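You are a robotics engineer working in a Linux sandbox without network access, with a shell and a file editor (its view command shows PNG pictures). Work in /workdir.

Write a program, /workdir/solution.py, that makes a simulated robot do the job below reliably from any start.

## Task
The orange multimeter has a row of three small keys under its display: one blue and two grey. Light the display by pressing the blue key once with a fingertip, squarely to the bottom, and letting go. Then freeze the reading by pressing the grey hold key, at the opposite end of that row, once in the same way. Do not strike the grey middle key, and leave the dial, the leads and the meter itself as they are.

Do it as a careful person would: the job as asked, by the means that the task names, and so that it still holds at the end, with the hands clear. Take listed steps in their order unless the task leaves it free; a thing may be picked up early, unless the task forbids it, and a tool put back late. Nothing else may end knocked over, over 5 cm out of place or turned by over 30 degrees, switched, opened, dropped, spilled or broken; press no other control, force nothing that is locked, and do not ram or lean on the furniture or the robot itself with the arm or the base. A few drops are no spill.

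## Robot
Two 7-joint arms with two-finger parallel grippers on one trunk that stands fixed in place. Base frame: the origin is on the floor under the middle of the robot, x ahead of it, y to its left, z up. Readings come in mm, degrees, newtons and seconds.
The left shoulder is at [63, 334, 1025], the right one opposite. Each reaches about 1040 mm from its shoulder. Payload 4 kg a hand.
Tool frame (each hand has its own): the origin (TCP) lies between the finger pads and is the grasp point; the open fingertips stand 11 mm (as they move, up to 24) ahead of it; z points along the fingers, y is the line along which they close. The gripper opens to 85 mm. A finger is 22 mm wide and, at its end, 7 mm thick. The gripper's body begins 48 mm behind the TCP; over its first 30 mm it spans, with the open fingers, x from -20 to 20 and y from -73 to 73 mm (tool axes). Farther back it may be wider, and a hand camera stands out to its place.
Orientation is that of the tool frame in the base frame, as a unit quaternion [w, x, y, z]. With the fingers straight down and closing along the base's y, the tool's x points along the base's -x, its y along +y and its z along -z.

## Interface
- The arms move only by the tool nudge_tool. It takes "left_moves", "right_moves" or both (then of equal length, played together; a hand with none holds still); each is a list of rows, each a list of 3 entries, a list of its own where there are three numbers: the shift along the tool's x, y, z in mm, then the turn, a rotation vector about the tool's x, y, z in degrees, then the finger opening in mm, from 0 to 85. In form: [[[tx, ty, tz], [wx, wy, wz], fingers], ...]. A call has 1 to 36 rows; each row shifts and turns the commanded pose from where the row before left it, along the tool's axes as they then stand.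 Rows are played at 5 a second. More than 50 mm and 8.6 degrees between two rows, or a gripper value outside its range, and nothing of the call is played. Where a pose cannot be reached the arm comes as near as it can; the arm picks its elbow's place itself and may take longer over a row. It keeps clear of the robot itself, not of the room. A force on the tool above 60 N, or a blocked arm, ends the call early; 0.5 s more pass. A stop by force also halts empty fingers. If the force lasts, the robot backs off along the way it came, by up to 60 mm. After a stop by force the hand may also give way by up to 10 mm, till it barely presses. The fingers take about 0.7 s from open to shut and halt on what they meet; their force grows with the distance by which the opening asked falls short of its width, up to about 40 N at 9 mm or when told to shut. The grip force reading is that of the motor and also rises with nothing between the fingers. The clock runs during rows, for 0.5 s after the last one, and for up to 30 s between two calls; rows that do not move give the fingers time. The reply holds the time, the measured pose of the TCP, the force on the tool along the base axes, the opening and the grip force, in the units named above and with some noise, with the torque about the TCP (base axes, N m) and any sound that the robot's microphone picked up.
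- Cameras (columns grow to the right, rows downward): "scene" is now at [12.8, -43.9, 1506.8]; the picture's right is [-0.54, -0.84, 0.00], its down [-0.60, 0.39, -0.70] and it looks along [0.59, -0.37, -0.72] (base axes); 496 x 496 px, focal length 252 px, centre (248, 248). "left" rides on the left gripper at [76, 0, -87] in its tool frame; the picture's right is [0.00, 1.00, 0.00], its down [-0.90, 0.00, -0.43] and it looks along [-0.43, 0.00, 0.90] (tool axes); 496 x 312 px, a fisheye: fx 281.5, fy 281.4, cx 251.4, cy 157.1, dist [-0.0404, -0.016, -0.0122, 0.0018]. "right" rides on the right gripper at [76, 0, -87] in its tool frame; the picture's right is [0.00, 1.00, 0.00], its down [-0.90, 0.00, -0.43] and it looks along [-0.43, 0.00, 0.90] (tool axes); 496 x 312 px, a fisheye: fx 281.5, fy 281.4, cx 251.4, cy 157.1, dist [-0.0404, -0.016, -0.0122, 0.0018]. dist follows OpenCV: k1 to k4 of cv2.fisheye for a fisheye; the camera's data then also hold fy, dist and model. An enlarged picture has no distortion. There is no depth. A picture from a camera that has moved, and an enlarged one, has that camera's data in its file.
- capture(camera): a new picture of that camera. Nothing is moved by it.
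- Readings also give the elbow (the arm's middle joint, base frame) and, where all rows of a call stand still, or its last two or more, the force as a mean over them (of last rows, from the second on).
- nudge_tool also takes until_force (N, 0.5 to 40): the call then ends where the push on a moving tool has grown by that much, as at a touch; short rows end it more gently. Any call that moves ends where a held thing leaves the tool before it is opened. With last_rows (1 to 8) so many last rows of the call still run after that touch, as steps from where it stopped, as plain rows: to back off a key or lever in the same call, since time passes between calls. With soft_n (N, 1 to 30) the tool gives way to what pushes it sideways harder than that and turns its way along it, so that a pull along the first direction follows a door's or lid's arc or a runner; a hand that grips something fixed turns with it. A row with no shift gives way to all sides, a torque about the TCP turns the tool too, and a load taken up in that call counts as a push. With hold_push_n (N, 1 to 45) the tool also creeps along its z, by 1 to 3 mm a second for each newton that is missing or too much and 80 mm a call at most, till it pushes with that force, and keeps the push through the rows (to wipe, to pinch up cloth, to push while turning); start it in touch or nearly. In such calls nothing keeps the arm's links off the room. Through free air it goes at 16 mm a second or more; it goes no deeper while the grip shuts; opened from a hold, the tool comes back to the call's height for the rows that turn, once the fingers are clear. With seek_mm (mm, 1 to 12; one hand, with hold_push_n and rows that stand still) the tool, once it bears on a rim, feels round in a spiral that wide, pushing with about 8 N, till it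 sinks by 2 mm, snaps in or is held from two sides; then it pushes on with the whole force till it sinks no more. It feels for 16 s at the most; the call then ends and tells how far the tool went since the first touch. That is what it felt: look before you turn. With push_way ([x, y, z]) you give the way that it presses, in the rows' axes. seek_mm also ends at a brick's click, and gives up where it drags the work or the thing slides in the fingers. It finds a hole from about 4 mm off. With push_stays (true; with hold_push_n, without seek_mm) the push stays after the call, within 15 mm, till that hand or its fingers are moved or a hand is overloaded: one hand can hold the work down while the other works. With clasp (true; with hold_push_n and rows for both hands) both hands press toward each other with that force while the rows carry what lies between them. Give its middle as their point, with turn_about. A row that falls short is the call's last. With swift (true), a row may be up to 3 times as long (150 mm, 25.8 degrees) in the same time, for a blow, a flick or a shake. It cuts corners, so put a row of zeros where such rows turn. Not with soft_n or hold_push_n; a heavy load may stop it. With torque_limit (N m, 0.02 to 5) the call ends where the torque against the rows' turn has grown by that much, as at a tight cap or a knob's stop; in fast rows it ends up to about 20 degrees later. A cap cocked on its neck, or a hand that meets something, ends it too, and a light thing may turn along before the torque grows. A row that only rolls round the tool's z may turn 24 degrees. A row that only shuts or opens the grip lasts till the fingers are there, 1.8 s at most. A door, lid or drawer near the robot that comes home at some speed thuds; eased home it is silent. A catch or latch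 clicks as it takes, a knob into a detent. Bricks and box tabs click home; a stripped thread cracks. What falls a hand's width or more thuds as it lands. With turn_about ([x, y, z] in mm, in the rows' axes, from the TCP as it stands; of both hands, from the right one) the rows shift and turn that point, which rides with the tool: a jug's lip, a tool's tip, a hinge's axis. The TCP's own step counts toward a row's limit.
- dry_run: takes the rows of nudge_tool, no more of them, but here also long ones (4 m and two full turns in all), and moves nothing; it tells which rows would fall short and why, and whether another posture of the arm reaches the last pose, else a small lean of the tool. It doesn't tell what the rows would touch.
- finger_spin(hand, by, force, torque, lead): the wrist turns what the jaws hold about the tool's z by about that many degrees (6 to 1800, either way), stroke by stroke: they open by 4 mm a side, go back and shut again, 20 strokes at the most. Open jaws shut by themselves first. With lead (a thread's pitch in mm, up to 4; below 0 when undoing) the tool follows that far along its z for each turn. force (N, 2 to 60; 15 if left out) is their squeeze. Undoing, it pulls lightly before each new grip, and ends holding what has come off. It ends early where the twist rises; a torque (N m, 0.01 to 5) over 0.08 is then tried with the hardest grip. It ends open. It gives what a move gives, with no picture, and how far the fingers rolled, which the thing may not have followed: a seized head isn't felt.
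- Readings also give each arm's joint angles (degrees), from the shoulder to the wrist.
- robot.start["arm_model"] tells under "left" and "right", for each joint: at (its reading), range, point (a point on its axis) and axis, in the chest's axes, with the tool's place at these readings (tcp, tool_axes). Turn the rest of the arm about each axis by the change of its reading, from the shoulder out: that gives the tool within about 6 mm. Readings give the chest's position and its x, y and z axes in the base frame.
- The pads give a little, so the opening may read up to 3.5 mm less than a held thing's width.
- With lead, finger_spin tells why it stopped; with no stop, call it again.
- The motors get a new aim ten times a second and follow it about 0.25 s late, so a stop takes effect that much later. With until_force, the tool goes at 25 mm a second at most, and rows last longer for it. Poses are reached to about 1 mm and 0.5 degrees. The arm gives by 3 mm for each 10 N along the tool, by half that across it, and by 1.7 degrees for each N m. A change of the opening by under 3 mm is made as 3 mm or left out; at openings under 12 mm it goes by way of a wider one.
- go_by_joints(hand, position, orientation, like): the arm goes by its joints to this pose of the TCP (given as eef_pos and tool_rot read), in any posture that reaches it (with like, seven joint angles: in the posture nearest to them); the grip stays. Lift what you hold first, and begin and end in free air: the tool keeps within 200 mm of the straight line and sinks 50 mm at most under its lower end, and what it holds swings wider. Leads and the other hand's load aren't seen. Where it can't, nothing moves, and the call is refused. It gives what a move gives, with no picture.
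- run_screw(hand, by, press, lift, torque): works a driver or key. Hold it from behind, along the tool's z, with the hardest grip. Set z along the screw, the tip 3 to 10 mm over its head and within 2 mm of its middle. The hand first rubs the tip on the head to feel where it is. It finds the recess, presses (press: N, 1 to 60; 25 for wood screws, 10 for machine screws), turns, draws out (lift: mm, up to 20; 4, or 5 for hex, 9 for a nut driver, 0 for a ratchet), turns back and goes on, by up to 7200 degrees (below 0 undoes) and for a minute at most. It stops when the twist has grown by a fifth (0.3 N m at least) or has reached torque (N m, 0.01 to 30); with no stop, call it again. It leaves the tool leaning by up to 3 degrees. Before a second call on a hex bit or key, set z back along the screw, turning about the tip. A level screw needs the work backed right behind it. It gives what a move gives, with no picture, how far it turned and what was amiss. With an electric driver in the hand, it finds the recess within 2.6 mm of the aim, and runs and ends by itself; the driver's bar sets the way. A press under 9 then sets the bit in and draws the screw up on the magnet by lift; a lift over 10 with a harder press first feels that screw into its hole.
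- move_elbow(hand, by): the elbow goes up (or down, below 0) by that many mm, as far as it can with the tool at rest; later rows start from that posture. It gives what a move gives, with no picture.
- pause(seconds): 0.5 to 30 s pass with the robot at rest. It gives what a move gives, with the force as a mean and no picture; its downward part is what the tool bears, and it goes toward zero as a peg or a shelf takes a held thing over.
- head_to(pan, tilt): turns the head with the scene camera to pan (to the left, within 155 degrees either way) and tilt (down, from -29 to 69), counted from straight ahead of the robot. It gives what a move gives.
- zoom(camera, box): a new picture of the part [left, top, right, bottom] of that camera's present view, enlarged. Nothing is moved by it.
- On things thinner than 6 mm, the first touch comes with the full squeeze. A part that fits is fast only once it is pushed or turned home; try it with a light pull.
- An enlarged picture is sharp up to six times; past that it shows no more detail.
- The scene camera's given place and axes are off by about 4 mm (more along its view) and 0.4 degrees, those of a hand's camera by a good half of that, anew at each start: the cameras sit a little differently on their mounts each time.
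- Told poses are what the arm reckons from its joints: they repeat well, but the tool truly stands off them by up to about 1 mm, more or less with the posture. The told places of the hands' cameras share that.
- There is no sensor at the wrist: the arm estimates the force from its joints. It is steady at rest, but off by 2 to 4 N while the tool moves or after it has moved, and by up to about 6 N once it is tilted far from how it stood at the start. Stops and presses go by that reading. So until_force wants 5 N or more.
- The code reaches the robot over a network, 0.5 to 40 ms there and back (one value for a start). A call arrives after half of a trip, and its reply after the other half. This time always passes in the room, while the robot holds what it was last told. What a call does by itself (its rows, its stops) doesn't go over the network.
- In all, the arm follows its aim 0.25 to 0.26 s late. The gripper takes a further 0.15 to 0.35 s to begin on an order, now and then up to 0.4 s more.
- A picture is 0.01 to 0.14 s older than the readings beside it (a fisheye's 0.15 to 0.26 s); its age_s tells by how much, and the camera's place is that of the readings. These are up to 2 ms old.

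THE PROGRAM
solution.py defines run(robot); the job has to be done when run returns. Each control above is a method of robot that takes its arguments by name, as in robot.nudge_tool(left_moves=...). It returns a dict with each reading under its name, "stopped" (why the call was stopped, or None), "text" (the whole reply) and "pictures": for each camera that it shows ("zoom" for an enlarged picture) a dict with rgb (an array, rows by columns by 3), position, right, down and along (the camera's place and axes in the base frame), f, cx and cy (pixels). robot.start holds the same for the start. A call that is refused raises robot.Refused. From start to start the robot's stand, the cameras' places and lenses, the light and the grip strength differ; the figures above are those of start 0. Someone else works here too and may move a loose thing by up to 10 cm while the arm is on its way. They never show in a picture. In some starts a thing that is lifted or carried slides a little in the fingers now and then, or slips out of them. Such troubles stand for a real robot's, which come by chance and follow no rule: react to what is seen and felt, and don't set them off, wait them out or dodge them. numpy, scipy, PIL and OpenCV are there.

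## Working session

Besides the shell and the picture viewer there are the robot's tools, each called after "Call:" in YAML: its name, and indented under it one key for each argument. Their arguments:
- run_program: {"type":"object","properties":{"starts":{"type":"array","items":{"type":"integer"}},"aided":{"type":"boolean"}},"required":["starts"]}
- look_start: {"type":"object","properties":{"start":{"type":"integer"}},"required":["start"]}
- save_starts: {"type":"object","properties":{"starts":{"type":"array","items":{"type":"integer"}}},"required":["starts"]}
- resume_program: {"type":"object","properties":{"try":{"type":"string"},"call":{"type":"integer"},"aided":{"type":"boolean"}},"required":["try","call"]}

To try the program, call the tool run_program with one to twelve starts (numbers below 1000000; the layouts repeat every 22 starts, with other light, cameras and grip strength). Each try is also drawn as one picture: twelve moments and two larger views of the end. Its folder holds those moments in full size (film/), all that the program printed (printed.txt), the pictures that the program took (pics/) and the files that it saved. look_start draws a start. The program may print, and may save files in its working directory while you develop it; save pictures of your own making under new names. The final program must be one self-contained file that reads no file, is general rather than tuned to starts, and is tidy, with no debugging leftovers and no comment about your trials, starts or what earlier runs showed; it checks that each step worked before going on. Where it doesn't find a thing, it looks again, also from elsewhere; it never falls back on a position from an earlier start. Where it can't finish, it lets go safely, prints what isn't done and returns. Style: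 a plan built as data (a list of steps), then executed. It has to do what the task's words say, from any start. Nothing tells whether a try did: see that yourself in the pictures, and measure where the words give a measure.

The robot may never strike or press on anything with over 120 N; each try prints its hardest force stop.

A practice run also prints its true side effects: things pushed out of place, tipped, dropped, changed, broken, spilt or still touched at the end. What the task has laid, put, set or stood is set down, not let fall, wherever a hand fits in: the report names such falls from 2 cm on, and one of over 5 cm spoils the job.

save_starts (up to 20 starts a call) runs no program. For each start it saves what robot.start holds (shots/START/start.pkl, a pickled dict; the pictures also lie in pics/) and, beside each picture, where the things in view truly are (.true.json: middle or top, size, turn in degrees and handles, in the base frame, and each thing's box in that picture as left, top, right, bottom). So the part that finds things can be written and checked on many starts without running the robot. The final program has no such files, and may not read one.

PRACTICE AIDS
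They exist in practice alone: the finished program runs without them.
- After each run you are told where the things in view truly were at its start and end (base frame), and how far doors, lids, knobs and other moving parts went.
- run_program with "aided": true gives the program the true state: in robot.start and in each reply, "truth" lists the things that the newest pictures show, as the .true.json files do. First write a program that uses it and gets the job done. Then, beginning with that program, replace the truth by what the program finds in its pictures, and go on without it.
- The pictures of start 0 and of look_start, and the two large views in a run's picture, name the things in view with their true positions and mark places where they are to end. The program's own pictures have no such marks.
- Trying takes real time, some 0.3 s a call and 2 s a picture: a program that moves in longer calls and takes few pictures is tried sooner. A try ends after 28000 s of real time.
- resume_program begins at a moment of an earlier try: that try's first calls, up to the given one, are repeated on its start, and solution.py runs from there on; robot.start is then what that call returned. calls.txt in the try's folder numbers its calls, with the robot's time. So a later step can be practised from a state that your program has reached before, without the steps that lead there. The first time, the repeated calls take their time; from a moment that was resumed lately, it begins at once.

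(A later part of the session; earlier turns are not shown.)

```bash
cd /workdir; python - <<'E'
import json,glob
seen=set()
for s in range(26):
    for f in glob.glob(f'shots/{s}/pics/*.true.json'):
        for t in json.load(open(f))['things']:
            if t['name'] not in seen or t['name']=='multimeter':
                seen.add(t['name']); print(s,f[-20:],t)
E
cat > dev/mont2.py <<'E'
import pickle,numpy as np,cv2
for cam in ('left','right'):
    ims=[]
    for s in range(12):
        d=pickle.load(open(f'shots/{s}/start.pkl','rb'))
        im=d['pictures'][cam]['rgb'][:,:,::-1].copy()
        cv2.putText(im,str(s),(5,25),0,0.9,(0,255,0),2)
        ims.append(im)
    cv2.imwrite(f'dev/{cam}_a.png',np.vstack([np.hstack(ims[i:i+3]) for i in (0,3,6,9)]))
E
python dev/mont2.py
```

```text
0 /000_scene.true.json {'name': 'multimeter light key', 'centre': [696.0, -375.0, 881.0], 'handles': [[695.0, -374.0, 882.0]], 'moves': 'slides', 'axis': [0.35, -0.33, -0.88], 'now': -0.0, 'shut_open': [0.0, 2.0]}
0 /000_scene.true.json {'name': 'multimeter hold key', 'centre': [729.0, -340.0, 881.0], 'handles': [[728.0, -339.0, 882.0]], 'moves': 'slides', 'axis': [0.35, -0.33, -0.88], 'now': -0.0, 'shut_open': [0.0, 2.0]}
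0 /000_scene.true.json {'name': 'multimeter max key', 'centre': [712.0, -357.0, 881.0], 'handles': [[712.0, -357.0, 882.0]], 'moves': 'slides', 'axis': [0.35, -0.33, -0.88], 'now': -0.0, 'shut_open': [0.0, 2.0]}
0 /000_scene.true.json {'name': 'power board mains plug', 'centre': [584.0, 166.0, 824.0], 'size': [12.0, 8.0, 7.0], 'yaw': -90.0, 'tilt': 0, 'foot_top_z': [821.0, 828.0]}
0 /000_scene.true.json {'name': 'backlight strip', 'centre': [745.0, -4.0, 804.0], 'size': [13.0, 455.0, 8.0], 'yaw': -90.0, 'tilt': 0, 'foot_top_z': [800.0, 808.0], 'box': [115, 229, 152, 312]}
0 /000_scene.true.json {'name': 'black test probe', 'centre': [521.0, -252.0, 786.0], 'size': [128.0, 14.0, 14.0], 'yaw': 21.0, 'tilt': 9, 'foot_top_z': [777.0, 796.0], 'box': [207, 270, 234, 288]}
0 /000_scene.true.json {'name': 'black lead plug', 'centre': [641.0, -303.0, 843.0], 'size': [9.0, 9.0, 22.0], 'yaw': -133.0, 'tilt': 29, 'foot_top_z': [831.0, 854.0]}
0 /000_scene.true.json {'name': 'red lead plug', 'centre': [628.0, -316.0, 843.0], 'size': [9.0, 9.0, 22.0], 'yaw': -133.0, 'tilt': 29, 'foot_top_z': [831.0, 854.0]}
0 /000_scene.true.json {'name': 'multimeter dial', 'centre': [678.0, -325.0, 857.0], 'handles': [[676.0, -324.0, 861.0]], 'moves': 'turns', 'axis': [0.35, -0.33, -0.88], 'pivot': [679.0, -326.0, 854.0], 'now': 45.0, 'shut_open': [0.0, 135.0], 'box': [210, 226, 222, 237]}
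0 /000_scene.true.json {'name': 'brown power board', 'centre': [698.0, 235.0, 823.0], 'size': [223.0, 261.0, 19.0], 'yaw': -90.0, 'tilt': 0, 'foot_top_z': [813.0, 832.0], 'box': [16, 264, 96, 352]}
1 /000_scene.true.json {'name': 'red test probe', 'centre': [459.0, -352.0, 786.0], 'size': [128.0, 14.0, 14.0], 'yaw': 95.0, 'tilt': 5, 'foot_top_z': [777.0, 795.0]}
1 /000_scene.true.json {'name': 'red test lead', 'centre': [353.0, -385.0, 728.0], 'corners': [[525.0, -263.0, 851.0], [493.0, -240.0, 856.0], [287.0, -368.0, 616.0], [294.0, -449.0, 765.0]], 'top_z': 869.0, 'box': [279, 245, 336, 326]}
1 /000_scene.true.json {'name': 'multimeter', 'centre': [612.0, -308.0, 853.0], 'size': [99.0, 212.0, 43.0], 'yaw': -133.0, 'tilt': 29, 'foot_top_z': [783.0, 923.0], 'box': [265, 204, 307, 257]}
1 /000_scene.true.json {'name': 'grey spare lead', 'centre': [557.0, -393.0, 782.0], 'corners': [[674.0, -383.0, 782.0], [490.0, -310.0, 782.0], [490.0, -449.0, 782.0], [665.0, -412.0, 782.0]], 'top_z': 782.0}
1 /000_right.true.json {'name': 'multimeter', 'centre': [612.0, -308.0, 853.0], 'size': [99.0, 212.0, 43.0], 'yaw': -133.0, 'tilt': 29, 'foot_top_z': [783.0, 923.0], 'box': [222, 213, 335, 324]}
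1 s/000_left.true.json {'name': 'multimeter', 'centre': [612.0, -308.0, 853.0], 'size': [99.0, 212.0, 43.0], 'yaw': -133.0, 'tilt': 29, 'foot_top_z': [783.0, 923.0], 'box': [26, 119, 118, 245]}
3 /000_scene.true.json {'name': 'multimeter', 'centre': [712.0, -358.0, 853.0], 'size': [99.0, 212.0, 43.0], 'yaw': -133.0, 'tilt': 29, 'foot_top_z': [783.0, 923.0], 'box': [241, 281, 271, 326]}
3 /000_scene.true.json {'name': 'black power adapter', 'centre': [704.0, -500.0, 794.0], 'size': [48.0, 105.0, 28.0], 'yaw': -84.0, 'tilt': 0, 'foot_top_z': [780.0, 808.0], 'box': [272, 296, 290, 314]}
3 /000_scene.true.json {'name': 'water bottle', 'centre': [823.0, -504.0, 976.0], 'size': [58.0, 58.0, 166.0], 'yaw': -150.0, 'tilt': 0, 'foot_top_z': [893.0, 1059.0], 'box': [267, 256, 278, 279]}
3 /000_scene.true.json {'name': 'black test lead', 'centre': [436.0, -319.0, 689.0], 'corners': [[637.0, -300.0, 851.0], [623.0, -288.0, 866.0], [390.0, -284.0, 538.0], [393.0, -360.0, 767.0]], 'top_z': 868.0, 'box': [250, 314, 290, 414]}
3 /000_scene.true.json {'name': 'hanging cord plug', 'centre': [799.0, -461.0, 857.0], 'size': [49.0, 34.0, 24.0], 'yaw': 180.0, 'tilt': 90, 'foot_top_z': [840.0, 875.0]}
3 /000_right.true.json {'name': 'multimeter', 'centre': [712.0, -358.0, 853.0], 'size': [99.0, 212.0, 43.0], 'yaw': -133.0, 'tilt': 29, 'foot_top_z': [783.0, 923.0], 'box': [247, 192, 345, 314]}
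3 s/000_left.true.json {'name': 'multimeter', 'centre': [712.0, -358.0, 853.0], 'size': [99.0, 212.0, 43.0], 'yaw': -133.0, 'tilt': 29, 'foot_top_z': [783.0, 923.0], 'box': [49, 166, 146, 276]}
4 /000_scene.true.json {'name': 'lid', 'centre': [723.0, -454.0, 1055.0], 'size': [32.0, 32.0, 16.0], 'yaw': -150.0, 'tilt': 0, 'foot_top_z': [1047.0, 1063.0], 'box': [324, 204, 333, 211]}
4 /000_scene.true.json {'name': 'multimeter', 'centre': [612.0, -307.0, 853.0], 'size': [99.0, 212.0, 43.0], 'yaw': -133.0, 'tilt': 29, 'foot_top_z': [783.0, 923.0], 'box': [272, 241, 316, 296]}
4 /000_right.true.json {'name': 'multimeter', 'centre': [612.0, -307.0, 853.0], 'size': [99.0, 212.0, 43.0], 'yaw': -133.0, 'tilt': 29, 'foot_top_z': [783.0, 923.0], 'box': [236, 164, 357, 295]}
4 s/000_left.true.json {'name': 'multimeter', 'centre': [612.0, -307.0, 853.0], 'size': [99.0, 212.0, 43.0], 'yaw': -133.0, 'tilt': 29, 'foot_top_z': [783.0, 923.0], 'box': [34, 115, 127, 239]}
8 /000_scene.true.json {'name': 'multimeter', 'centre': [662.0, -308.0, 853.0], 'size': [99.0, 212.0, 43.0], 'yaw': -133.0, 'tilt': 29, 'foot_top_z': [783.0, 923.0], 'box': [225, 226, 249, 241]}
8 /000_right.true.json {'name': 'multimeter', 'centre': [662.0, -308.0, 853.0], 'size': [99.0, 212.0, 43.0], 'yaw': -133.0, 'tilt': 29, 'foot_top_z': [783.0, 923.0], 'box': [220, 188, 345, 319]}
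8 s/000_left.true.json {'name': 'multimeter', 'centre': [662.0, -308.0, 853.0], 'size': [99.0, 212.0, 43.0], 'yaw': -133.0, 'tilt': 29, 'foot_top_z': [783.0, 923.0], 'box': [54, 141, 155, 263]}
9 /000_scene.true.json {'name': 'multimeter', 'centre': [612.0, -307.0, 853.0], 'size': [99.0, 212.0, 43.0], 'yaw': -133.0, 'tilt': 29, 'foot_top_z': [783.0, 923.0], 'box': [255, 207, 285, 263]}
9 /000_right.true.json {'name': 'multimeter', 'centre': [612.0, -307.0, 853.0], 'size': [99.0, 212.0, 43.0], 'yaw': -133.0, 'tilt': 29, 'foot_top_z': [783.0, 923.0], 'box': [202, 221, 332, 329]}
9 s/000_left.true.json {'name': 'multimeter', 'centre': [612.0, -307.0, 853.0], 'size': [99.0, 212.0, 43.0], 'yaw': -133.0, 'tilt': 29, 'foot_top_z': [783.0, 923.0], 'box': [52, 114, 153, 244]}
10 /000_scene.true.json {'name': 'multimeter', 'centre': [662.0, -308.0, 853.0], 'size': [99.0, 212.0, 43.0], 'yaw': -133.0, 'tilt': 29, 'foot_top_z': [783.0, 923.0], 'box': [259, 272, 302, 331]}
10 /000_right.true.json {'name': 'multimeter', 'centre': [662.0, -308.0, 853.0], 'size': [99.0, 212.0, 43.0], 'yaw': -133.0, 'tilt': 29, 'foot_top_z': [783.0, 923.0], 'box': [196, 195, 303, 302]}
10 s/000_left.true.json {'name': 'multimeter', 'centre': [662.0, -308.0, 853.0], 'size': [99.0, 212.0, 43.0], 'yaw': -133.0, 'tilt': 29, 'foot_top_z': [783.0, 923.0], 'box': [14, 112, 132, 273]}
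11 /000_scene.true.json {'name': 'multimeter', 'centre': [612.0, -307.0, 853.0], 'size': [99.0, 212.0, 43.0], 'yaw': -133.0, 'tilt': 29, 'foot_top_z': [783.0, 923.0], 'box': [259, 227, 300, 280]}
11 /000_right.true.json {'name': 'multimeter', 'centre': [612.0, -307.0, 853.0], 'size': [99.0, 212.0, 43.0], 'yaw': -133.0, 'tilt': 29, 'foot_top_z': [783.0, 923.0], 'box': [206, 210, 326, 312]}
11 s/000_left.true.json {'name': 'multimeter', 'centre': [612.0, -307.0, 853.0], 'size': [99.0, 212.0, 43.0], 'yaw': -133.0, 'tilt': 29, 'foot_top_z': [783.0, 923.0], 'box': [50, 116, 151, 245]}
13 /000_scene.true.json {'name': 'multimeter', 'centre': [612.0, -307.0, 853.0], 'size': [99.0, 212.0, 43.0], 'yaw': -133.0, 'tilt': 29, 'foot_top_z': [783.0, 923.0], 'box': [248, 227, 285, 277]}
13 /000_right.true.json {'name': 'multimeter', 'centre': [612.0, -307.0, 853.0], 'size': [99.0, 212.0, 43.0], 'yaw': -133.0, 'tilt': 29, 'foot_top_z': [783.0, 923.0], 'box': [217, 161, 351, 302]}
13 s/000_left.true.json {'name': 'multimeter', 'centre': [612.0, -307.0, 853.0], 'size': [99.0, 212.0, 43.0], 'yaw': -133.0, 'tilt': 29, 'foot_top_z': [783.0, 923.0], 'box': [12, 75, 118, 233]}
15 /000_scene.true.json {'name': 'multimeter', 'centre': [662.0, -307.0, 853.0], 'size': [99.0, 212.0, 43.0], 'yaw': -133.0, 'tilt': 29, 'foot_top_z': [783.0, 923.0], 'box': [219, 249, 251, 297]}
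15 /000_right.true.json {'name': 'multimeter', 'centre': [662.0, -307.0, 853.0], 'size': [99.0, 212.0, 43.0], 'yaw': -133.0, 'tilt': 29, 'foot_top_z': [783.0, 923.0], 'box': [242, 186, 346, 302]}
15 s/000_left.true.json {'name': 'multimeter', 'centre': [662.0, -307.0, 853.0], 'size': [99.0, 212.0, 43.0], 'yaw': -133.0, 'tilt': 29, 'foot_top_z': [783.0, 923.0], 'box': [54, 140, 155, 262]}
16 /000_scene.true.json {'name': 'multimeter', 'centre': [662.0, -308.0, 853.0], 'size': [99.0, 212.0, 43.0], 'yaw': -133.0, 'tilt': 29, 'foot_top_z': [783.0, 923.0], 'box': [224, 204, 266, 264]}
16 /000_right.true.json {'name': 'multimeter', 'centre': [662.0, -308.0, 853.0], 'size': [99.0, 212.0, 43.0], 'yaw': -133.0, 'tilt': 29, 'foot_top_z': [783.0, 923.0], 'box': [232, 148, 361, 291]}
16 s/000_left.true.json {'name': 'multimeter', 'centre': [662.0, -308.0, 853.0], 'size': [99.0, 212.0, 43.0], 'yaw': -133.0, 'tilt': 29, 'foot_top_z': [783.0, 923.0], 'box': [9, 109, 103, 247]}
18 /000_scene.true.json {'name': 'multimeter', 'centre': [662.0, -307.0, 853.0], 'size': [99.0, 212.0, 43.0], 'yaw': -133.0, 'tilt': 29, 'foot_top_z': [783.0, 923.0], 'box': [279, 208, 320, 255]}
18 /000_right.true.json {'name': 'multimeter', 'centre': [662.0, -307.0, 853.0], 'size': [99.0, 212.0, 43.0], 'yaw': -133.0, 'tilt': 29, 'foot_top_z': [783.0, 923.0], 'box': [242, 183, 346, 299]}
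18 s/000_left.true.json {'name': 'multimeter', 'centre': [662.0, -307.0, 853.0], 'size': [99.0, 212.0, 43.0], 'yaw': -133.0, 'tilt': 29, 'foot_top_z': [783.0, 923.0], 'box': [44, 139, 140, 259]}
20 /000_scene.true.json {'name': 'multimeter', 'centre': [662.0, -307.0, 853.0], 'size': [99.0, 212.0, 43.0], 'yaw': -133.0, 'tilt': 29, 'foot_top_z': [783.0, 923.0], 'box': [268, 207, 309, 257]}
20 /000_right.true.json {'name': 'multimeter', 'centre': [662.0, -307.0, 853.0], 'size': [99.0, 212.0, 43.0], 'yaw': -133.0, 'tilt': 29, 'foot_top_z': [783.0, 923.0], 'box': [213, 223, 323, 322]}
20 s/000_left.true.json {'name': 'multimeter', 'centre': [662.0, -307.0, 853.0], 'size': [99.0, 212.0, 43.0], 'yaw': -133.0, 'tilt': 29, 'foot_top_z': [783.0, 923.0], 'box': [59, 141, 161, 261]}
24 /000_scene.true.json {'name': 'multimeter', 'centre': [662.0, -308.0, 853.0], 'size': [99.0, 212.0, 43.0], 'yaw': -133.0, 'tilt': 29, 'foot_top_z': [783.0, 923.0], 'box': [204, 211, 233, 257]}
24 /000_right.true.json {'name': 'multimeter', 'centre': [662.0, -308.0, 853.0], 'size': [99.0, 212.0, 43.0], 'yaw': -133.0, 'tilt': 29, 'foot_top_z': [783.0, 923.0], 'box': [227, 146, 352, 284]}
24 s/000_left.true.json {'name': 'multimeter', 'centre': [662.0, -308.0, 853.0], 'size': [99.0, 212.0, 43.0], 'yaw': -133.0, 'tilt': 29, 'foot_top_z': [783.0, 923.0], 'box': [14, 108, 121, 259]}
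25 /000_scene.true.json {'name': 'multimeter', 'centre': [712.0, -357.0, 853.0], 'size': [99.0, 212.0, 43.0], 'yaw': -133.0, 'tilt': 29, 'foot_top_z': [783.0, 923.0], 'box': [233, 245, 262, 288]}
25 /000_right.true.json {'name': 'multimeter', 'centre': [712.0, -357.0, 853.0], 'size': [99.0, 212.0, 43.0], 'yaw': -133.0, 'tilt': 29, 'foot_top_z': [783.0, 923.0], 'box': [208, 198, 314, 306]}
25 s/000_left.true.json {'name': 'multimeter', 'centre': [712.0, -357.0, 853.0], 'size': [99.0, 212.0, 43.0], 'yaw': -133.0, 'tilt': 29, 'foot_top_z': [783.0, 923.0], 'box': [50, 165, 145, 277]}
```

View /workdir/dev/right_a.png

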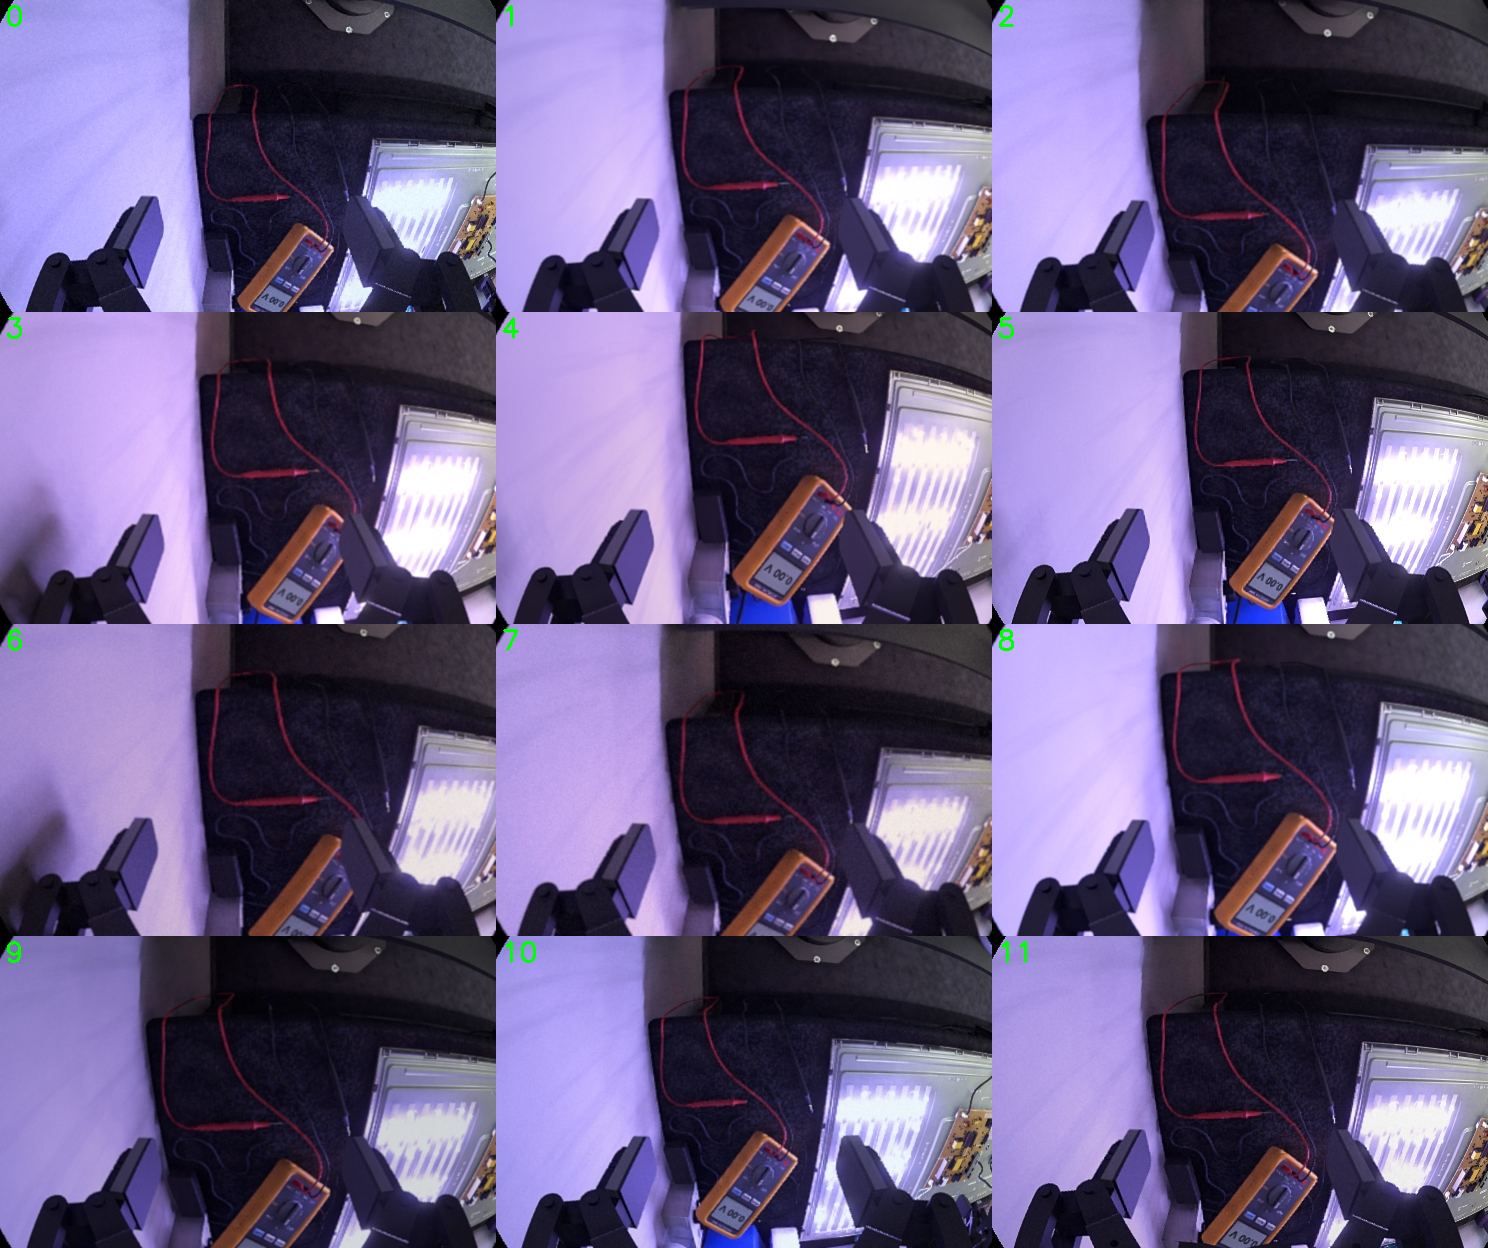

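View /workdir/dev/left_a.png

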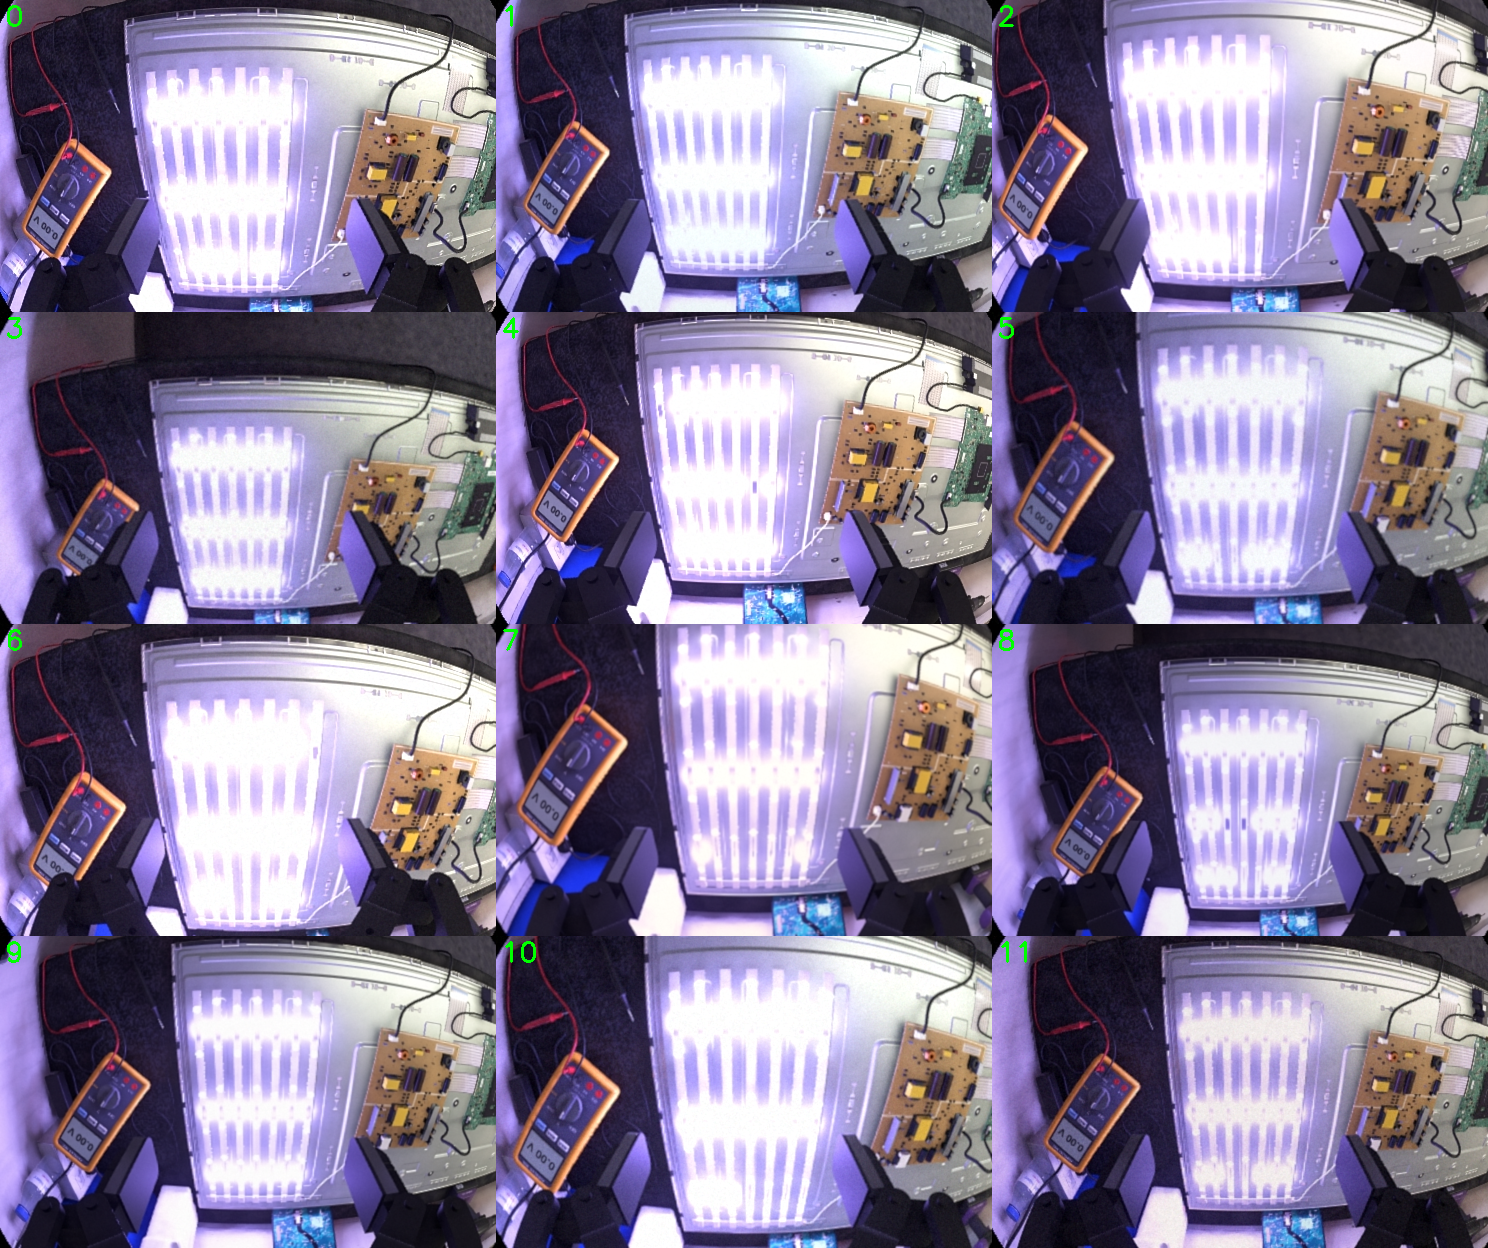

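```bash
cd /workdir; cat > dev/base.py <<'E'
import numpy as np, cv2, pickle
from scipy.spatial.transform import Rotation as Rot
np.set_printoptions(suppress=True, precision=2, linewidth=200)
def unit(v):
    v=np.asarray(v,float); return v/np.linalg.norm(v)
class Arm:
    def __init__(s,robot,hand):
        s.robot=robot; s.hand=hand; s.r=robot.start; s.log=[]
    def pose(s):
        q=s.r[s.hand+'_tool_rot']
        return np.array(s.r[s.hand+'_eef_pos'],float), Rot.from_quat([q[1],q[2],q[3],q[0]]).as_matrix()
    def rows(s,p,R,g,step=30,turn=6):
        p0,R0=s.pose()
        w=Rot.from_matrix(R0.T@R).as_rotvec()
        n=int(max(1,np.ceil(np.linalg.norm(p-p0)/step),np.ceil(np.degrees(np.linalg.norm(w))/turn)))
        out=[]
        for i in range(n):
            Ri=R0@Rot.from_rotvec(w*i/n).as_matrix()
            out.append([(Ri.T@(p-p0)/n).tolist(),np.degrees(w/n).tolist(),g])
        return out
    def nudge(s,rows,**k):
        s.r=s.robot.nudge_tool(**{s.hand+'_moves':rows},**k); s.log.append(s.r); return s.r
    def move(s,p,R,g,**k):
        s.nudge(s.rows(p,R,g,**k))
        p1,R1=s.pose()
        print('move err',p1-p,np.degrees(Rot.from_matrix(R.T@R1).as_rotvec()),s.r['stopped'],s.r[s.hand+'_contact_force'],s.r[s.hand+'_joint angles'],s.r[s.hand+'_elbow'])
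def truth(r,name):
    for t in r['truth']:
        if t['name']==name: return t
E
cat dev/base.py > solution.py; cat >> solution.py <<'E'
def run(robot):
    print(type(robot.start['truth']))
    a=Arm(robot,'right')
    L=np.array(truth(robot.start,'multimeter light key')['handles'][0]);H=np.array(truth(robot.start,'multimeter hold key')['handles'][0])
    z=unit(truth(robot.start,'multimeter light key')['axis']); y=unit(H-L); y=unit(y-z*(y@z)); x=np.cross(y,z)
    R=np.c_[x,y,z]; M=(L+H)/2
    print(R)
    out=[]
    a.move(M-z*200,R,0)
    print(a.r['text']); print(a.r.keys(), a.r['pictures'].keys())
    out.append(a.r)
    out.append(robot.zoom(camera='right',box=[148,20,348,220]))
    print(out[-1]['text'])
    a.move(M-z*80,R,0); out.append(a.r)
    out.append(robot.zoom(camera='right',box=[188,100,318,230]))
    out.append(robot.zoom(camera='right',box=[208,170,298,260]))
    out.append(robot.zoom(camera='left',box=[20,140,120,260]))
    a.move(M-z*80+x*50,R@Rot.from_rotvec([0,np.radians(0),0]).as_matrix(),0); out.append(a.r)
    out.append(robot.capture(camera='scene'))
    pickle.dump(out,open('out.pkl','wb'))
E
```

```text
(no output)
```

Call:
run_program:
  starts: [0]
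  aided: true

```text
start 0: the program ran to its end; ended at 6 s after 8 calls; force stops 0; side effects: none; picture: runs/004_start0/film.png
truly, at the start (base frame, mm): multimeter light key middle [696.0, -375.0, 881.0], slid to -0.0 (shut 0.0, open 2.0); multimeter hold key middle [729.0, -340.0, 881.0], slid to -0.0 (shut 0.0, open 2.0); multimeter max key middle [712.0, -357.0, 881.0], slid to -0.0 (shut 0.0, open 2.0); power board mains plug middle [584.0, 166.0, 824.0], turned -90.0 degrees; backlight strip middle [745.0, -4.0, 804.0], turned -90.0 degrees; backlight strip middle [745.0, -36.0, 804.0], turned -90.0 degrees; backlight strip middle [745.0, -68.0, 804.0], turned -90.0 degrees; backlight strip middle [745.0, 28.0, 804.0], turned -90.0 degrees; backlight strip middle [745.0, -100.0, 804.0], turned -90.0 degrees; backlight strip middle [745.0, -132.0, 804.0], turned -90.0 degrees; black test probe middle [521.0, -252.0, 786.0], turned 21.0 degrees; backlight strip middle [745.0, -164.0, 804.0], turned -90.0 degrees; black lead plug middle [641.0, -303.0, 843.0], turned -133.0 degrees; red lead plug middle [628.0, -316.0, 843.0], turned -133.0 degrees; multimeter dial middle [678.0, -325.0, 857.0], turned to 45.0 degrees (shut 0.0, open 135.0); brown power board middle [698.0, 235.0, 823.0], turned -90.0 degrees
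truly, at the end (base frame, mm): multimeter light key middle [696.0, -375.0, 881.0], slid to -0.0 (shut 0.0, open 2.0); multimeter hold key middle [729.0, -340.0, 881.0], slid to -0.0 (shut 0.0, open 2.0); multimeter max key middle [712.0, -357.0, 881.0], slid to -0.0 (shut 0.0, open 2.0); multimeter dial middle [678.0, -325.0, 857.0], turned to 45.0 degrees (shut 0.0, open 135.0); black lead plug middle [641.0, -303.0, 843.0], turned -133.0 degrees; red lead plug middle [628.0, -316.0, 843.0], turned -133.0 degrees; multimeter middle [712.0, -358.0, 853.0], turned -133.0 degrees; multimeter tilt stand middle [700.0, -346.0, 816.0], turned to -0.0 degrees (shut 0.0, open 45.0); red test probe middle [559.0, -402.0, 786.0], turned 95.0 degrees; black test probe middle [521.0, -252.0, 786.0], turned 21.0 degrees; lid middle [823.0, -504.0, 1055.0], turned -150.0 degrees; grey spare lead middle [657.0, -443.0, 782.0]; water bottle middle [823.0, -504.0, 976.0], turned -150.0 degrees; black spare lead middle [788.0, -263.0, 782.0]; backlight strip middle [745.0, -164.0, 804.0], turned -90.0 degrees; backlight strip middle [745.0, -132.0, 804.0], turned -90.0 degrees
truly, parts that move: multimeter light key slides from 0 (shut) to 2 (open) mm: -0 at the start, -0 to -0 on the way, -0 at the end; multimeter hold key slides from 0 (shut) to 2 (open) mm: -0 at the start, -0 to -0 on the way, -0 at the end; multimeter max key slides from 0 (shut) to 2 (open) mm: -0 at the start, -0 to -0 on the way, -0 at the end; multimeter dial turns from 0 (shut) to 135 (open) degrees: 45 at the start, 45 to 45 on the way, 45 at the end; multimeter tilt stand turns from 0 (shut) to 45 (open) degrees: -0 at the start, -0 to -0 on the way, -0 at the end
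<class 'list'>
[[-0.64  0.69  0.35]
 [ 0.6   0.73 -0.33]
 [-0.48 -0.   -0.88]]
move err [-21.2   -9.01   6.01] [-0.81  2.09 -2.75] None [-0.3, -0.5, 0.0] [-140.1, -78.7, -40.8, 78.8, -87.9, 113.4, -175.6] [372.0, -59.0, 1102.9]
clock: 3.6
left_eef_pos: [543.1, -20.1, 1095.9]
left_tool_rot: [0.0, 0.0, 1.0, 0.0]
left_contact_force: [-0.8, -0.6, -0.8]
left_ft_torque: [0.07, -0.15, 0.07]
left_gripper_width: 85.3
left_grip_force: 0.1
left_joint angles: [36.8, 43.9, 3.4, 31.8, -2.4, 104.3, 145.1]
left_elbow: [297.0, 160.1, 1327.8]
right_eef_pos: [620.5, -299.7, 1063.5]
right_tool_rot: [0.214, 0.336, 0.914, -0.084]
right_contact_force: [-0.3, -0.5, 0.0]
right_ft_torque: [-0.04, 0.16, -0.11]
right_gripper_width: 0.0
right_grip_force: 31.9
right_joint angles: [-140.1, -78.7, -40.8, 78.8, -87.9, 113.4, -175.6]
right_elbow: [372.0, -59.0, 1102.9]
right hand out of reach, approached as far as the arm can: row 12 (row 12: joint 7 at its end (1 is at the shoulder); short by 24.0 mm and 4.0 degrees)
right joints allow a turn about the tool's z of: [0.0, -350.0]
chest position: [0.2, 0.0, 1024.9]
chest axes: [[1.0, 0.0, 0.0], [0.0, 1.0, 0.0], [0.0, 0.0, 1.0]]
head pan, tilt: [-32.5, 45.8]
dict_keys(['stopped', 'text', 'clock', 'left_eef_pos', 'left_tool_rot', 'left_contact_force', 'left_ft_torque', 'left_gripper_width', 'left_grip_force', 'left_joint angles', 'left_elbow', 'right_eef_pos', 'right_tool_rot', 'right_contact_force', 'right_ft_torque', 'right_gripper_width', 'right_grip_force', 'right_joint angles', 'right_elbow', 'right hand out of reach, approached as far as the arm can', "right joints allow a turn about the tool's z of", 'chest position', 'chest axes', 'head pan, tilt', 'truth', 'pictures']) dict_keys([])
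2.12 times; it has an f, cx and cy of its own
move err [-56.68  24.88  96.7 ] [-0.92  1.47 -2.75] None [-1.1, -0.4, 1.0] [-143.4, -83.0, -35.8, 80.5, -94.1, 117.4, -175.5] [392.0, -75.1, 1071.9]
move err [-20.76  -4.62  96.49] [-1.03  1.54 -2.76] None [-1.3, -0.5, 0.9] [-140.0, -83.1, -42.5, 82.5, -90.5, 110.8, -175.3] [375.8, -56.1, 1070.9]
```

View /workdir/runs/004_start0/film.png

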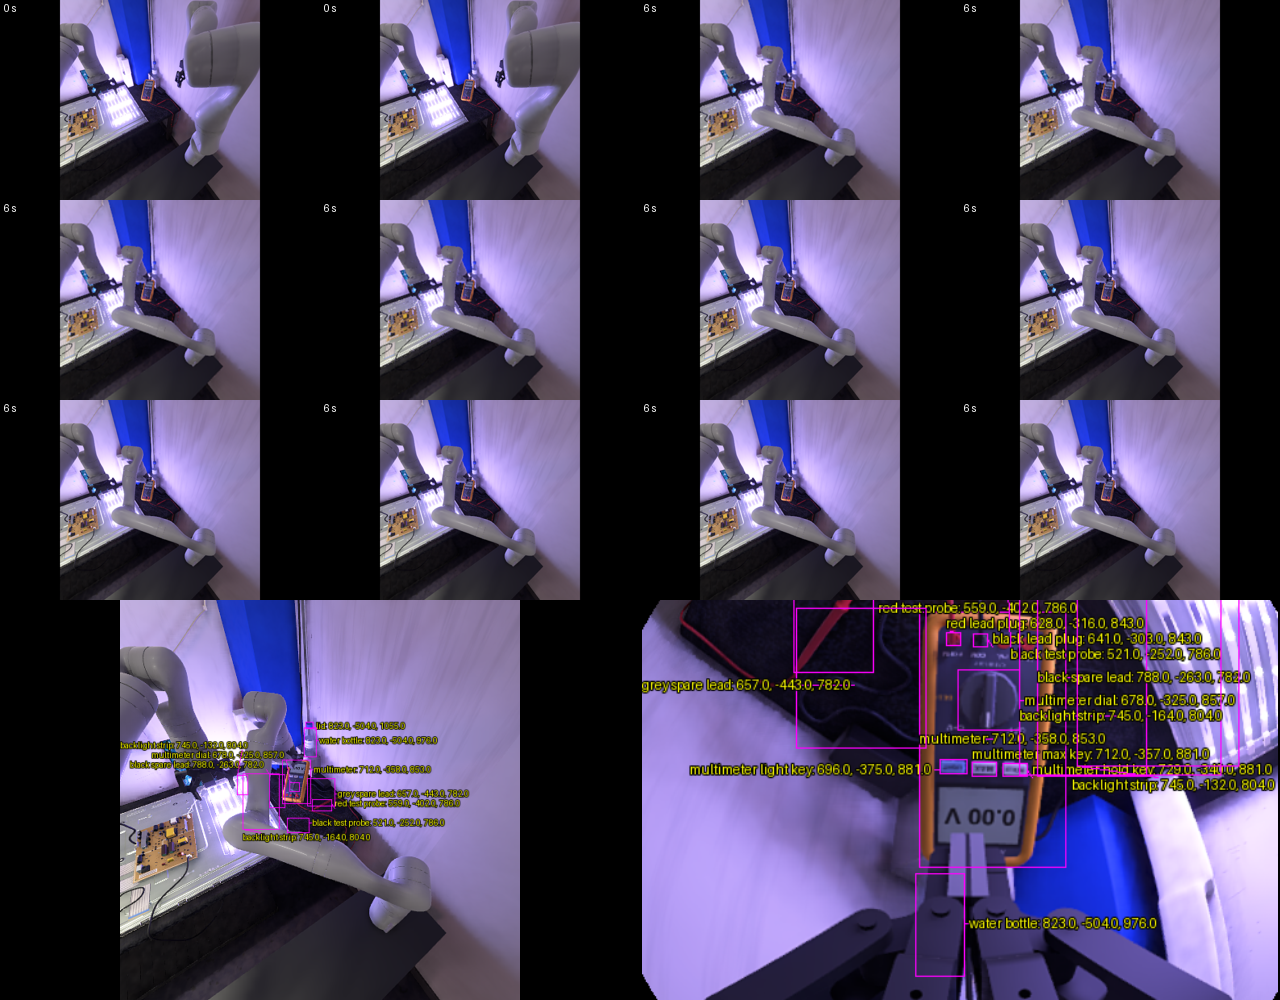

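```bash
cd /workdir; ls -R runs/004_start0; cat runs/004_start0/calls.txt | cut -c1-300
```

```text
runs/004_start0:
calls.txt
film
film.png
out.pkl
pics
printed.txt
solution.py

runs/004_start0/film:
00_0s.png
01_0s.png
02_6s.png
03_6s.png
04_6s.png
05_6s.png
06_6s.png
07_6s.png
08_6s.png
09_6s.png
10_6s.png
11_6s.png

runs/004_start0/pics:
000_left.json
000_left.png
000_right.json
000_right.png
000_scene.json
000_scene.png
002_zoom.json
002_zoom.png
004_zoom.json
004_zoom.png
005_zoom.json
005_zoom.png
006_zoom.json
006_zoom.png
009_scene.json
009_scene.png
1 3.6 s nudge_tool
2 3.6 s zoom
3 4.6 s nudge_tool
4 4.6 s zoom
5 4.6 s zoom
6 4.6 s zoom
7 5.5 s nudge_tool
8 5.5 s capture
```

```bash
cd /workdir/runs/004_start0/pics; cat 002_zoom.json; echo; cat 004_zoom.json; echo; python -c "
import cv2,numpy as np
ims=[cv2.imread(f'00{i}_zoom.png') for i in (2,4,5,6)]
print([i.shape for i in ims])
H=max(i.shape[0] for i in ims)
cv2.imwrite('/workdir/dev/t.png',np.hstack([cv2.copyMakeBorder(i,0,H-i.shape[0],0,0,0) for i in ims]))"
```

```text
{"position": [540.2, -230.0, 1108.1], "right": [0.6482, 0.7613, -0.0108], "down": [0.4734, -0.3919, 0.7889], "along": [0.5963, -0.5166, -0.6145], "f": 596.9, "cx": 257.3, "cy": 346.7, "age_s": 0.204}
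{"position": [546.1, -235.5, 1092.5], "right": [0.6485, 0.7611, -0.0084], "down": [0.4662, -0.3886, 0.7947], "along": [0.6017, -0.5194, -0.6068], "f": 1024.9, "cx": 241.5, "cy": 216.3, "age_s": 0.209}
[(496, 496, 3), (496, 496, 3), (496, 496, 3), (496, 496, 3)]
```

View /workdir/dev/t.png

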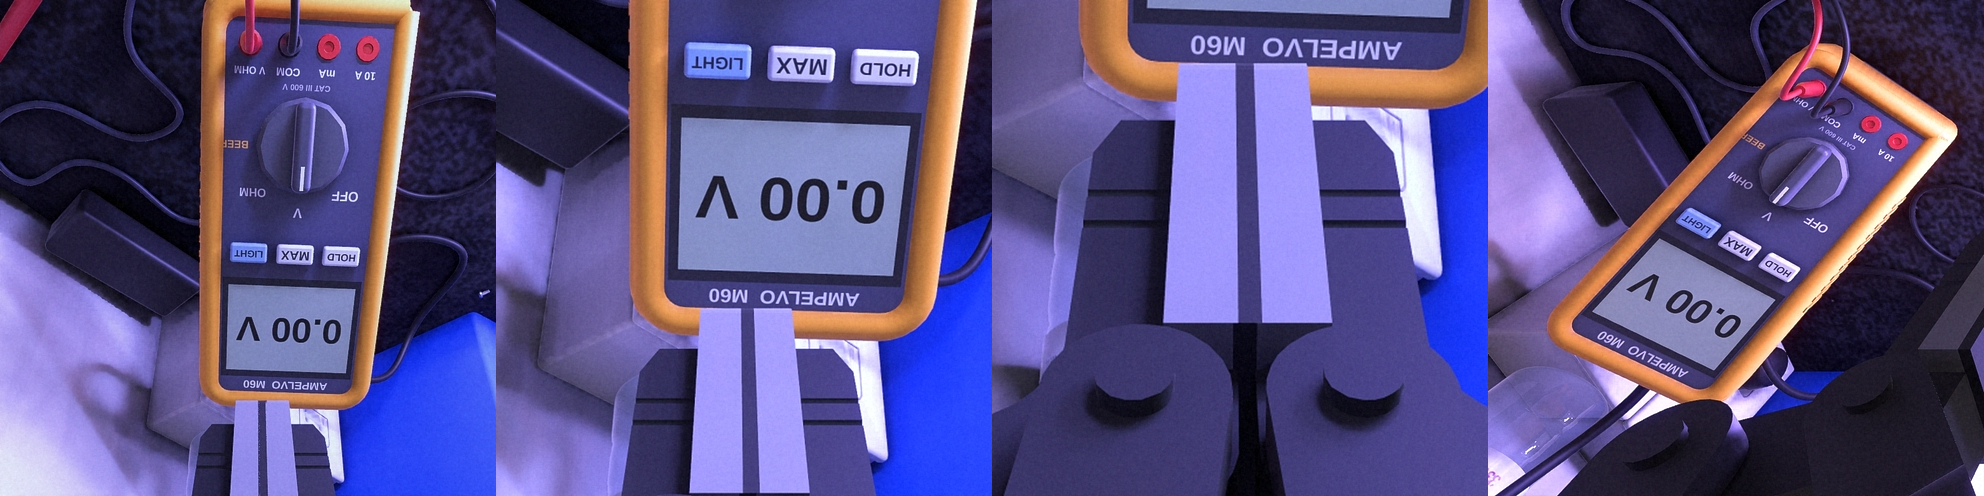

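```bash
cd /workdir; cat > dev/kin.py <<'E'
import numpy as np,pickle
from scipy.spatial.transform import Rotation as Rot
from scipy.optimize import least_squares
np.set_printoptions(suppress=True, precision=1, linewidth=200)
def unit(v):
    v=np.asarray(v,float); return v/np.linalg.norm(v)
class Kin:
    def __init__(s,start,hand):
        m=start['arm_model'][hand]; s.m=m
        s.at=np.array(m['at']); s.P=np.array(m['point']); s.A=np.array(m['axis']); s.A/=np.linalg.norm(s.A,axis=1)[:,None]
        s.rng=np.array(m['range']); s.c=np.array(start['chest position'])
    def fk(s,q):
        R=np.eye(3); t=np.zeros(3); pts=[]
        for i in range(7):
            pts.append(R@s.P[i]+t+s.c)
            Ri=Rot.from_rotvec(s.A[i]*np.radians(q[i]-s.at[i])).as_matrix()
            t=t+R@(s.P[i]-Ri@s.P[i]); R=R@Ri
        return R@np.array(s.m['tcp'])+t+s.c, R@np.array(s.m['tool_axes']).T, np.array(pts)
    def ik(s,p,R,q0,fix=None):
        def f(q):
            p1,R1,_=s.fk(q)
            r=np.r_[p1-p,300*Rot.from_matrix(R.T@R1).as_rotvec()]
            if fix is not None: r=np.r_[r,5*(q[fix[0]]-fix[1])]
            return np.r_[r,1e-3*(q-q0)]
        o=least_squares(f,np.array(q0,float))
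        return (o.x+180)%360-180,np.linalg.norm(o.fun[:6])
if __name__=='__main__':
    for s,M in ((0,[712,-357,882]),(1,[612,-307,882]),(2,[662,-307,882])):
        d=pickle.load(open(f'shots/{s}/start.pkl','rb')); k=Kin(d,'right')
        z=unit([.35,-.33,-.88]); y=unit([.682,.731,0]); y=unit(y-z*(y@z)); x=np.cross(y,z); R=np.c_[x,y,z]
        for back in (24,150):
            print('layout',s,'back',back)
            for j3 in (-60,-40,-20,0,20,40,60):
                q,e=k.ik(np.array(M)-back*z,R,[0,15,j3,85,0,90,170],(2,j3))
                print(q,round(e,1),k.fk(q)[2][3],k.fk(q)[2][5])
E
python dev/kin.py
```

```text
layout 0 back 24
[-20.2  55.7 -60.   79.9  78.8  72.8  84.3] 0.0 [ 380.4 -457.  1266.8] [ 595.8 -247.4 1174.8]
[-12.6  47.7 -40.   80.2  64.4  60.3  89. ] 0.0 [ 359.7 -403.8 1311.2] [ 595.8 -247.4 1174.8]
[ -2.6  42.9 -20.   80.7  49.5  50.9  96.6] 0.0 [ 344.6 -348.5 1334.5] [ 595.8 -247.4 1174.8]
[  8.7  41.    0.   81.2  32.9  44.1 107.1] 0.0 [ 333.9 -293.8 1342.5] [ 595.8 -247.4 1174.8]
[ 20.1  41.7  20.   81.8  13.3  40.1 121.1] 0.0 [ 326.8 -238.9 1337.5] [ 595.7 -247.4 1174.7]
[ 30.7  45.3  40.   82.3  -9.7  39.8 138.2] 0.0 [ 323.5 -181.9 1317.9] [ 595.7 -247.5 1174.7]
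[ 39.3  52.3  60.   82.7 -34.2  44.8 155.9] 0.0 [ 325.7 -123.7 1278.1] [ 595.6 -247.5 1174.7]
layout 0 back 150
[-16.8  42.7 -60.   77.9  65.8  79.   88.9] 0.0 [ 327.2 -419.6 1337.7] [ 551.9 -205.9 1285.3]
[ -8.6  35.7 -40.   78.3  52.8  69.2  95.1] 0.0 [ 298.9 -372.9 1368.8] [ 551.8 -205.9 1285.3]
[  2.1  31.7 -20.   78.8  40.6  62.4 102.2] 0.0 [ 279.3 -327.7 1384.2] [ 551.8 -205.9 1285.3]
[ 14.   30.    0.   79.3  28.5  57.7 110.2] 0.0 [ 265.6 -284.2 1389.3] [ 551.8 -206.  1285.3]
[ 26.2  30.5  20.   79.9  15.7  54.6 119.4] 0.0 [ 256.  -240.2 1386.4] [ 551.8 -206.  1285.3]
[ 37.5  33.3  40.   80.4   0.8  53.3 130.5] 0.0 [ 250.4 -192.6 1374.2] [ 551.7 -206.  1285.3]
[ 46.9  39.1  60.   80.8 -17.   55.  143.8] 0.0 [ 250.9 -138.8 1347.7] [ 551.7 -206.  1285.3]
layout 1 back 24
[-18.5  46.9 -60.   98.6  75.6  70.5  68.1] 0.0 [ 345.1 -434.2 1316.3] [ 495.6 -197.4 1174.7]
[ -8.8  38.2 -40.   99.   64.3  57.2  73.7] 0.0 [ 313.  -376.1 1357.8] [ 495.6 -197.4 1174.7]
[  3.4  33.4 -20.   99.4  52.8  47.6  81.3] 0.0 [ 289.9 -322.1 1377.1] [ 495.6 -197.4 1174.7]
[ 16.8  31.6   0.  100.   39.9  40.5  91.1] 0.0 [ 272.4 -271.6 1383.2] [ 495.6 -197.4 1174.7]
[ 30.3  32.2  20.  100.6  23.8  35.4 104.4] 0.0 [ 258.2 -220.8 1379.5] [ 495.6 -197.4 1174.7]
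[ 43.   35.7  40.  101.1   2.3  33.  123.1] 0.0 [ 246.6 -165.3 1364. ] [ 495.5 -197.4 1174.7]
[ 53.6  42.9  60.  101.5 -24.5  35.7 146.5] 0.0 [ 239.1 -101.1 1329.1] [ 495.4 -197.4 1174.6]
layout 1 back 150
[-14.4  32.2 -60.   93.9  58.7  75.8  76.9] 0.0 [ 270.3 -393.  1383.8] [ 451.6 -155.9 1285.2]
[ -3.8  25.3 -40.   94.2  48.6  66.9  84. ] 0.0 [ 235.1 -348.5 1407. ] [ 451.6 -155.9 1285.2]
[  9.4  21.6 -20.   94.7  39.9  61.1  90.7] 0.0 [ 211.7 -310.7 1416.8] [ 451.6 -156.  1285.2]
[23.8 20.1  0.  95.2 31.8 57.  97.3] 0.0 [ 194.4 -276.6 1419.9] [ 451.6 -156.  1285.2]
[ 38.4  20.4  20.   95.8  23.3  53.9 104.6] 0.0 [ 180.2 -242.2 1418.3] [ 451.6 -156.  1285.2]
[ 52.2  22.7  40.   96.3  12.9  51.5 113.8] 0.0 [ 167.4 -202.8 1411.2] [ 451.6 -156.  1285.2]
[ 64.   28.   60.   96.7  -1.4  50.6 126.7] 0.0 [ 156.5 -151.7 1393.6] [ 451.5 -156.  1285.2]
layout 2 back 24
[-16.7  51.8 -60.   88.6  77.2  73.4  74.3] 0.0 [ 371.1 -432.5 1289.2] [ 545.7 -197.4 1174.7]
[ -8.2  43.4 -40.   89.   64.3  60.3  79.4] 0.0 [ 342.4 -377.4 1333.3] [ 545.6 -197.4 1174.7]
[  2.9  38.6 -20.   89.4  51.1  50.6  87. ] 0.0 [ 320.6 -322.6 1355.2] [ 545.6 -197.4 1174.7]
[15.1 36.7  0.  90.  36.4 43.5 97.1] 0.0 [ 303.9 -269.6 1362.4] [ 545.6 -197.4 1174.7]
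[ 27.6  37.4  20.   90.6  18.7  38.8 110.7] 0.0 [ 290.7 -216.1 1357.9] [ 545.6 -197.4 1174.7]
[ 39.2  41.   40.   91.1  -3.4  37.4 128.5] 0.0 [ 280.7 -159.1 1339.8] [ 545.5 -197.4 1174.7]
[ 48.7  48.2  60.   91.5 -28.7  41.3 148.7] 0.0 [ 275.7  -97.1 1301.3] [ 545.5 -197.4 1174.6]
layout 2 back 150
[-12.5  38.5 -60.   84.9  62.9  79.5  80.5] 0.0 [ 309.9 -394.4 1357.4] [ 501.7 -155.9 1285.3]
[ -3.3  31.4 -40.   85.2  51.2  69.8  87.2] 0.0 [ 275.2 -349.5 1386. ] [ 501.7 -155.9 1285.2]
[  8.4  27.5 -20.   85.7  40.7  63.3  94.1] 0.0 [ 250.9 -307.6 1399.2] [ 501.6 -155.9 1285.2]
[ 21.4  25.8   0.   86.3  30.5  58.7 101.6] 0.0 [ 232.8 -268.2 1403.5] [ 501.6 -155.9 1285.2]
[ 34.5  26.3  20.   86.8  19.7  55.4 110. ] 0.0 [ 218.4 -228.1 1401.2] [ 501.6 -156.  1285.2]
[ 46.9  29.   40.   87.3   6.8  53.4 120.4] 0.0 [ 206.7 -183.2 1391. ] [ 501.6 -156.  1285.2]
[ 57.3  34.7  60.   87.7  -9.6  53.8 133.8] 0.0 [ 199.3 -129.2 1367.6] [ 501.5 -156.  1285.2]
```

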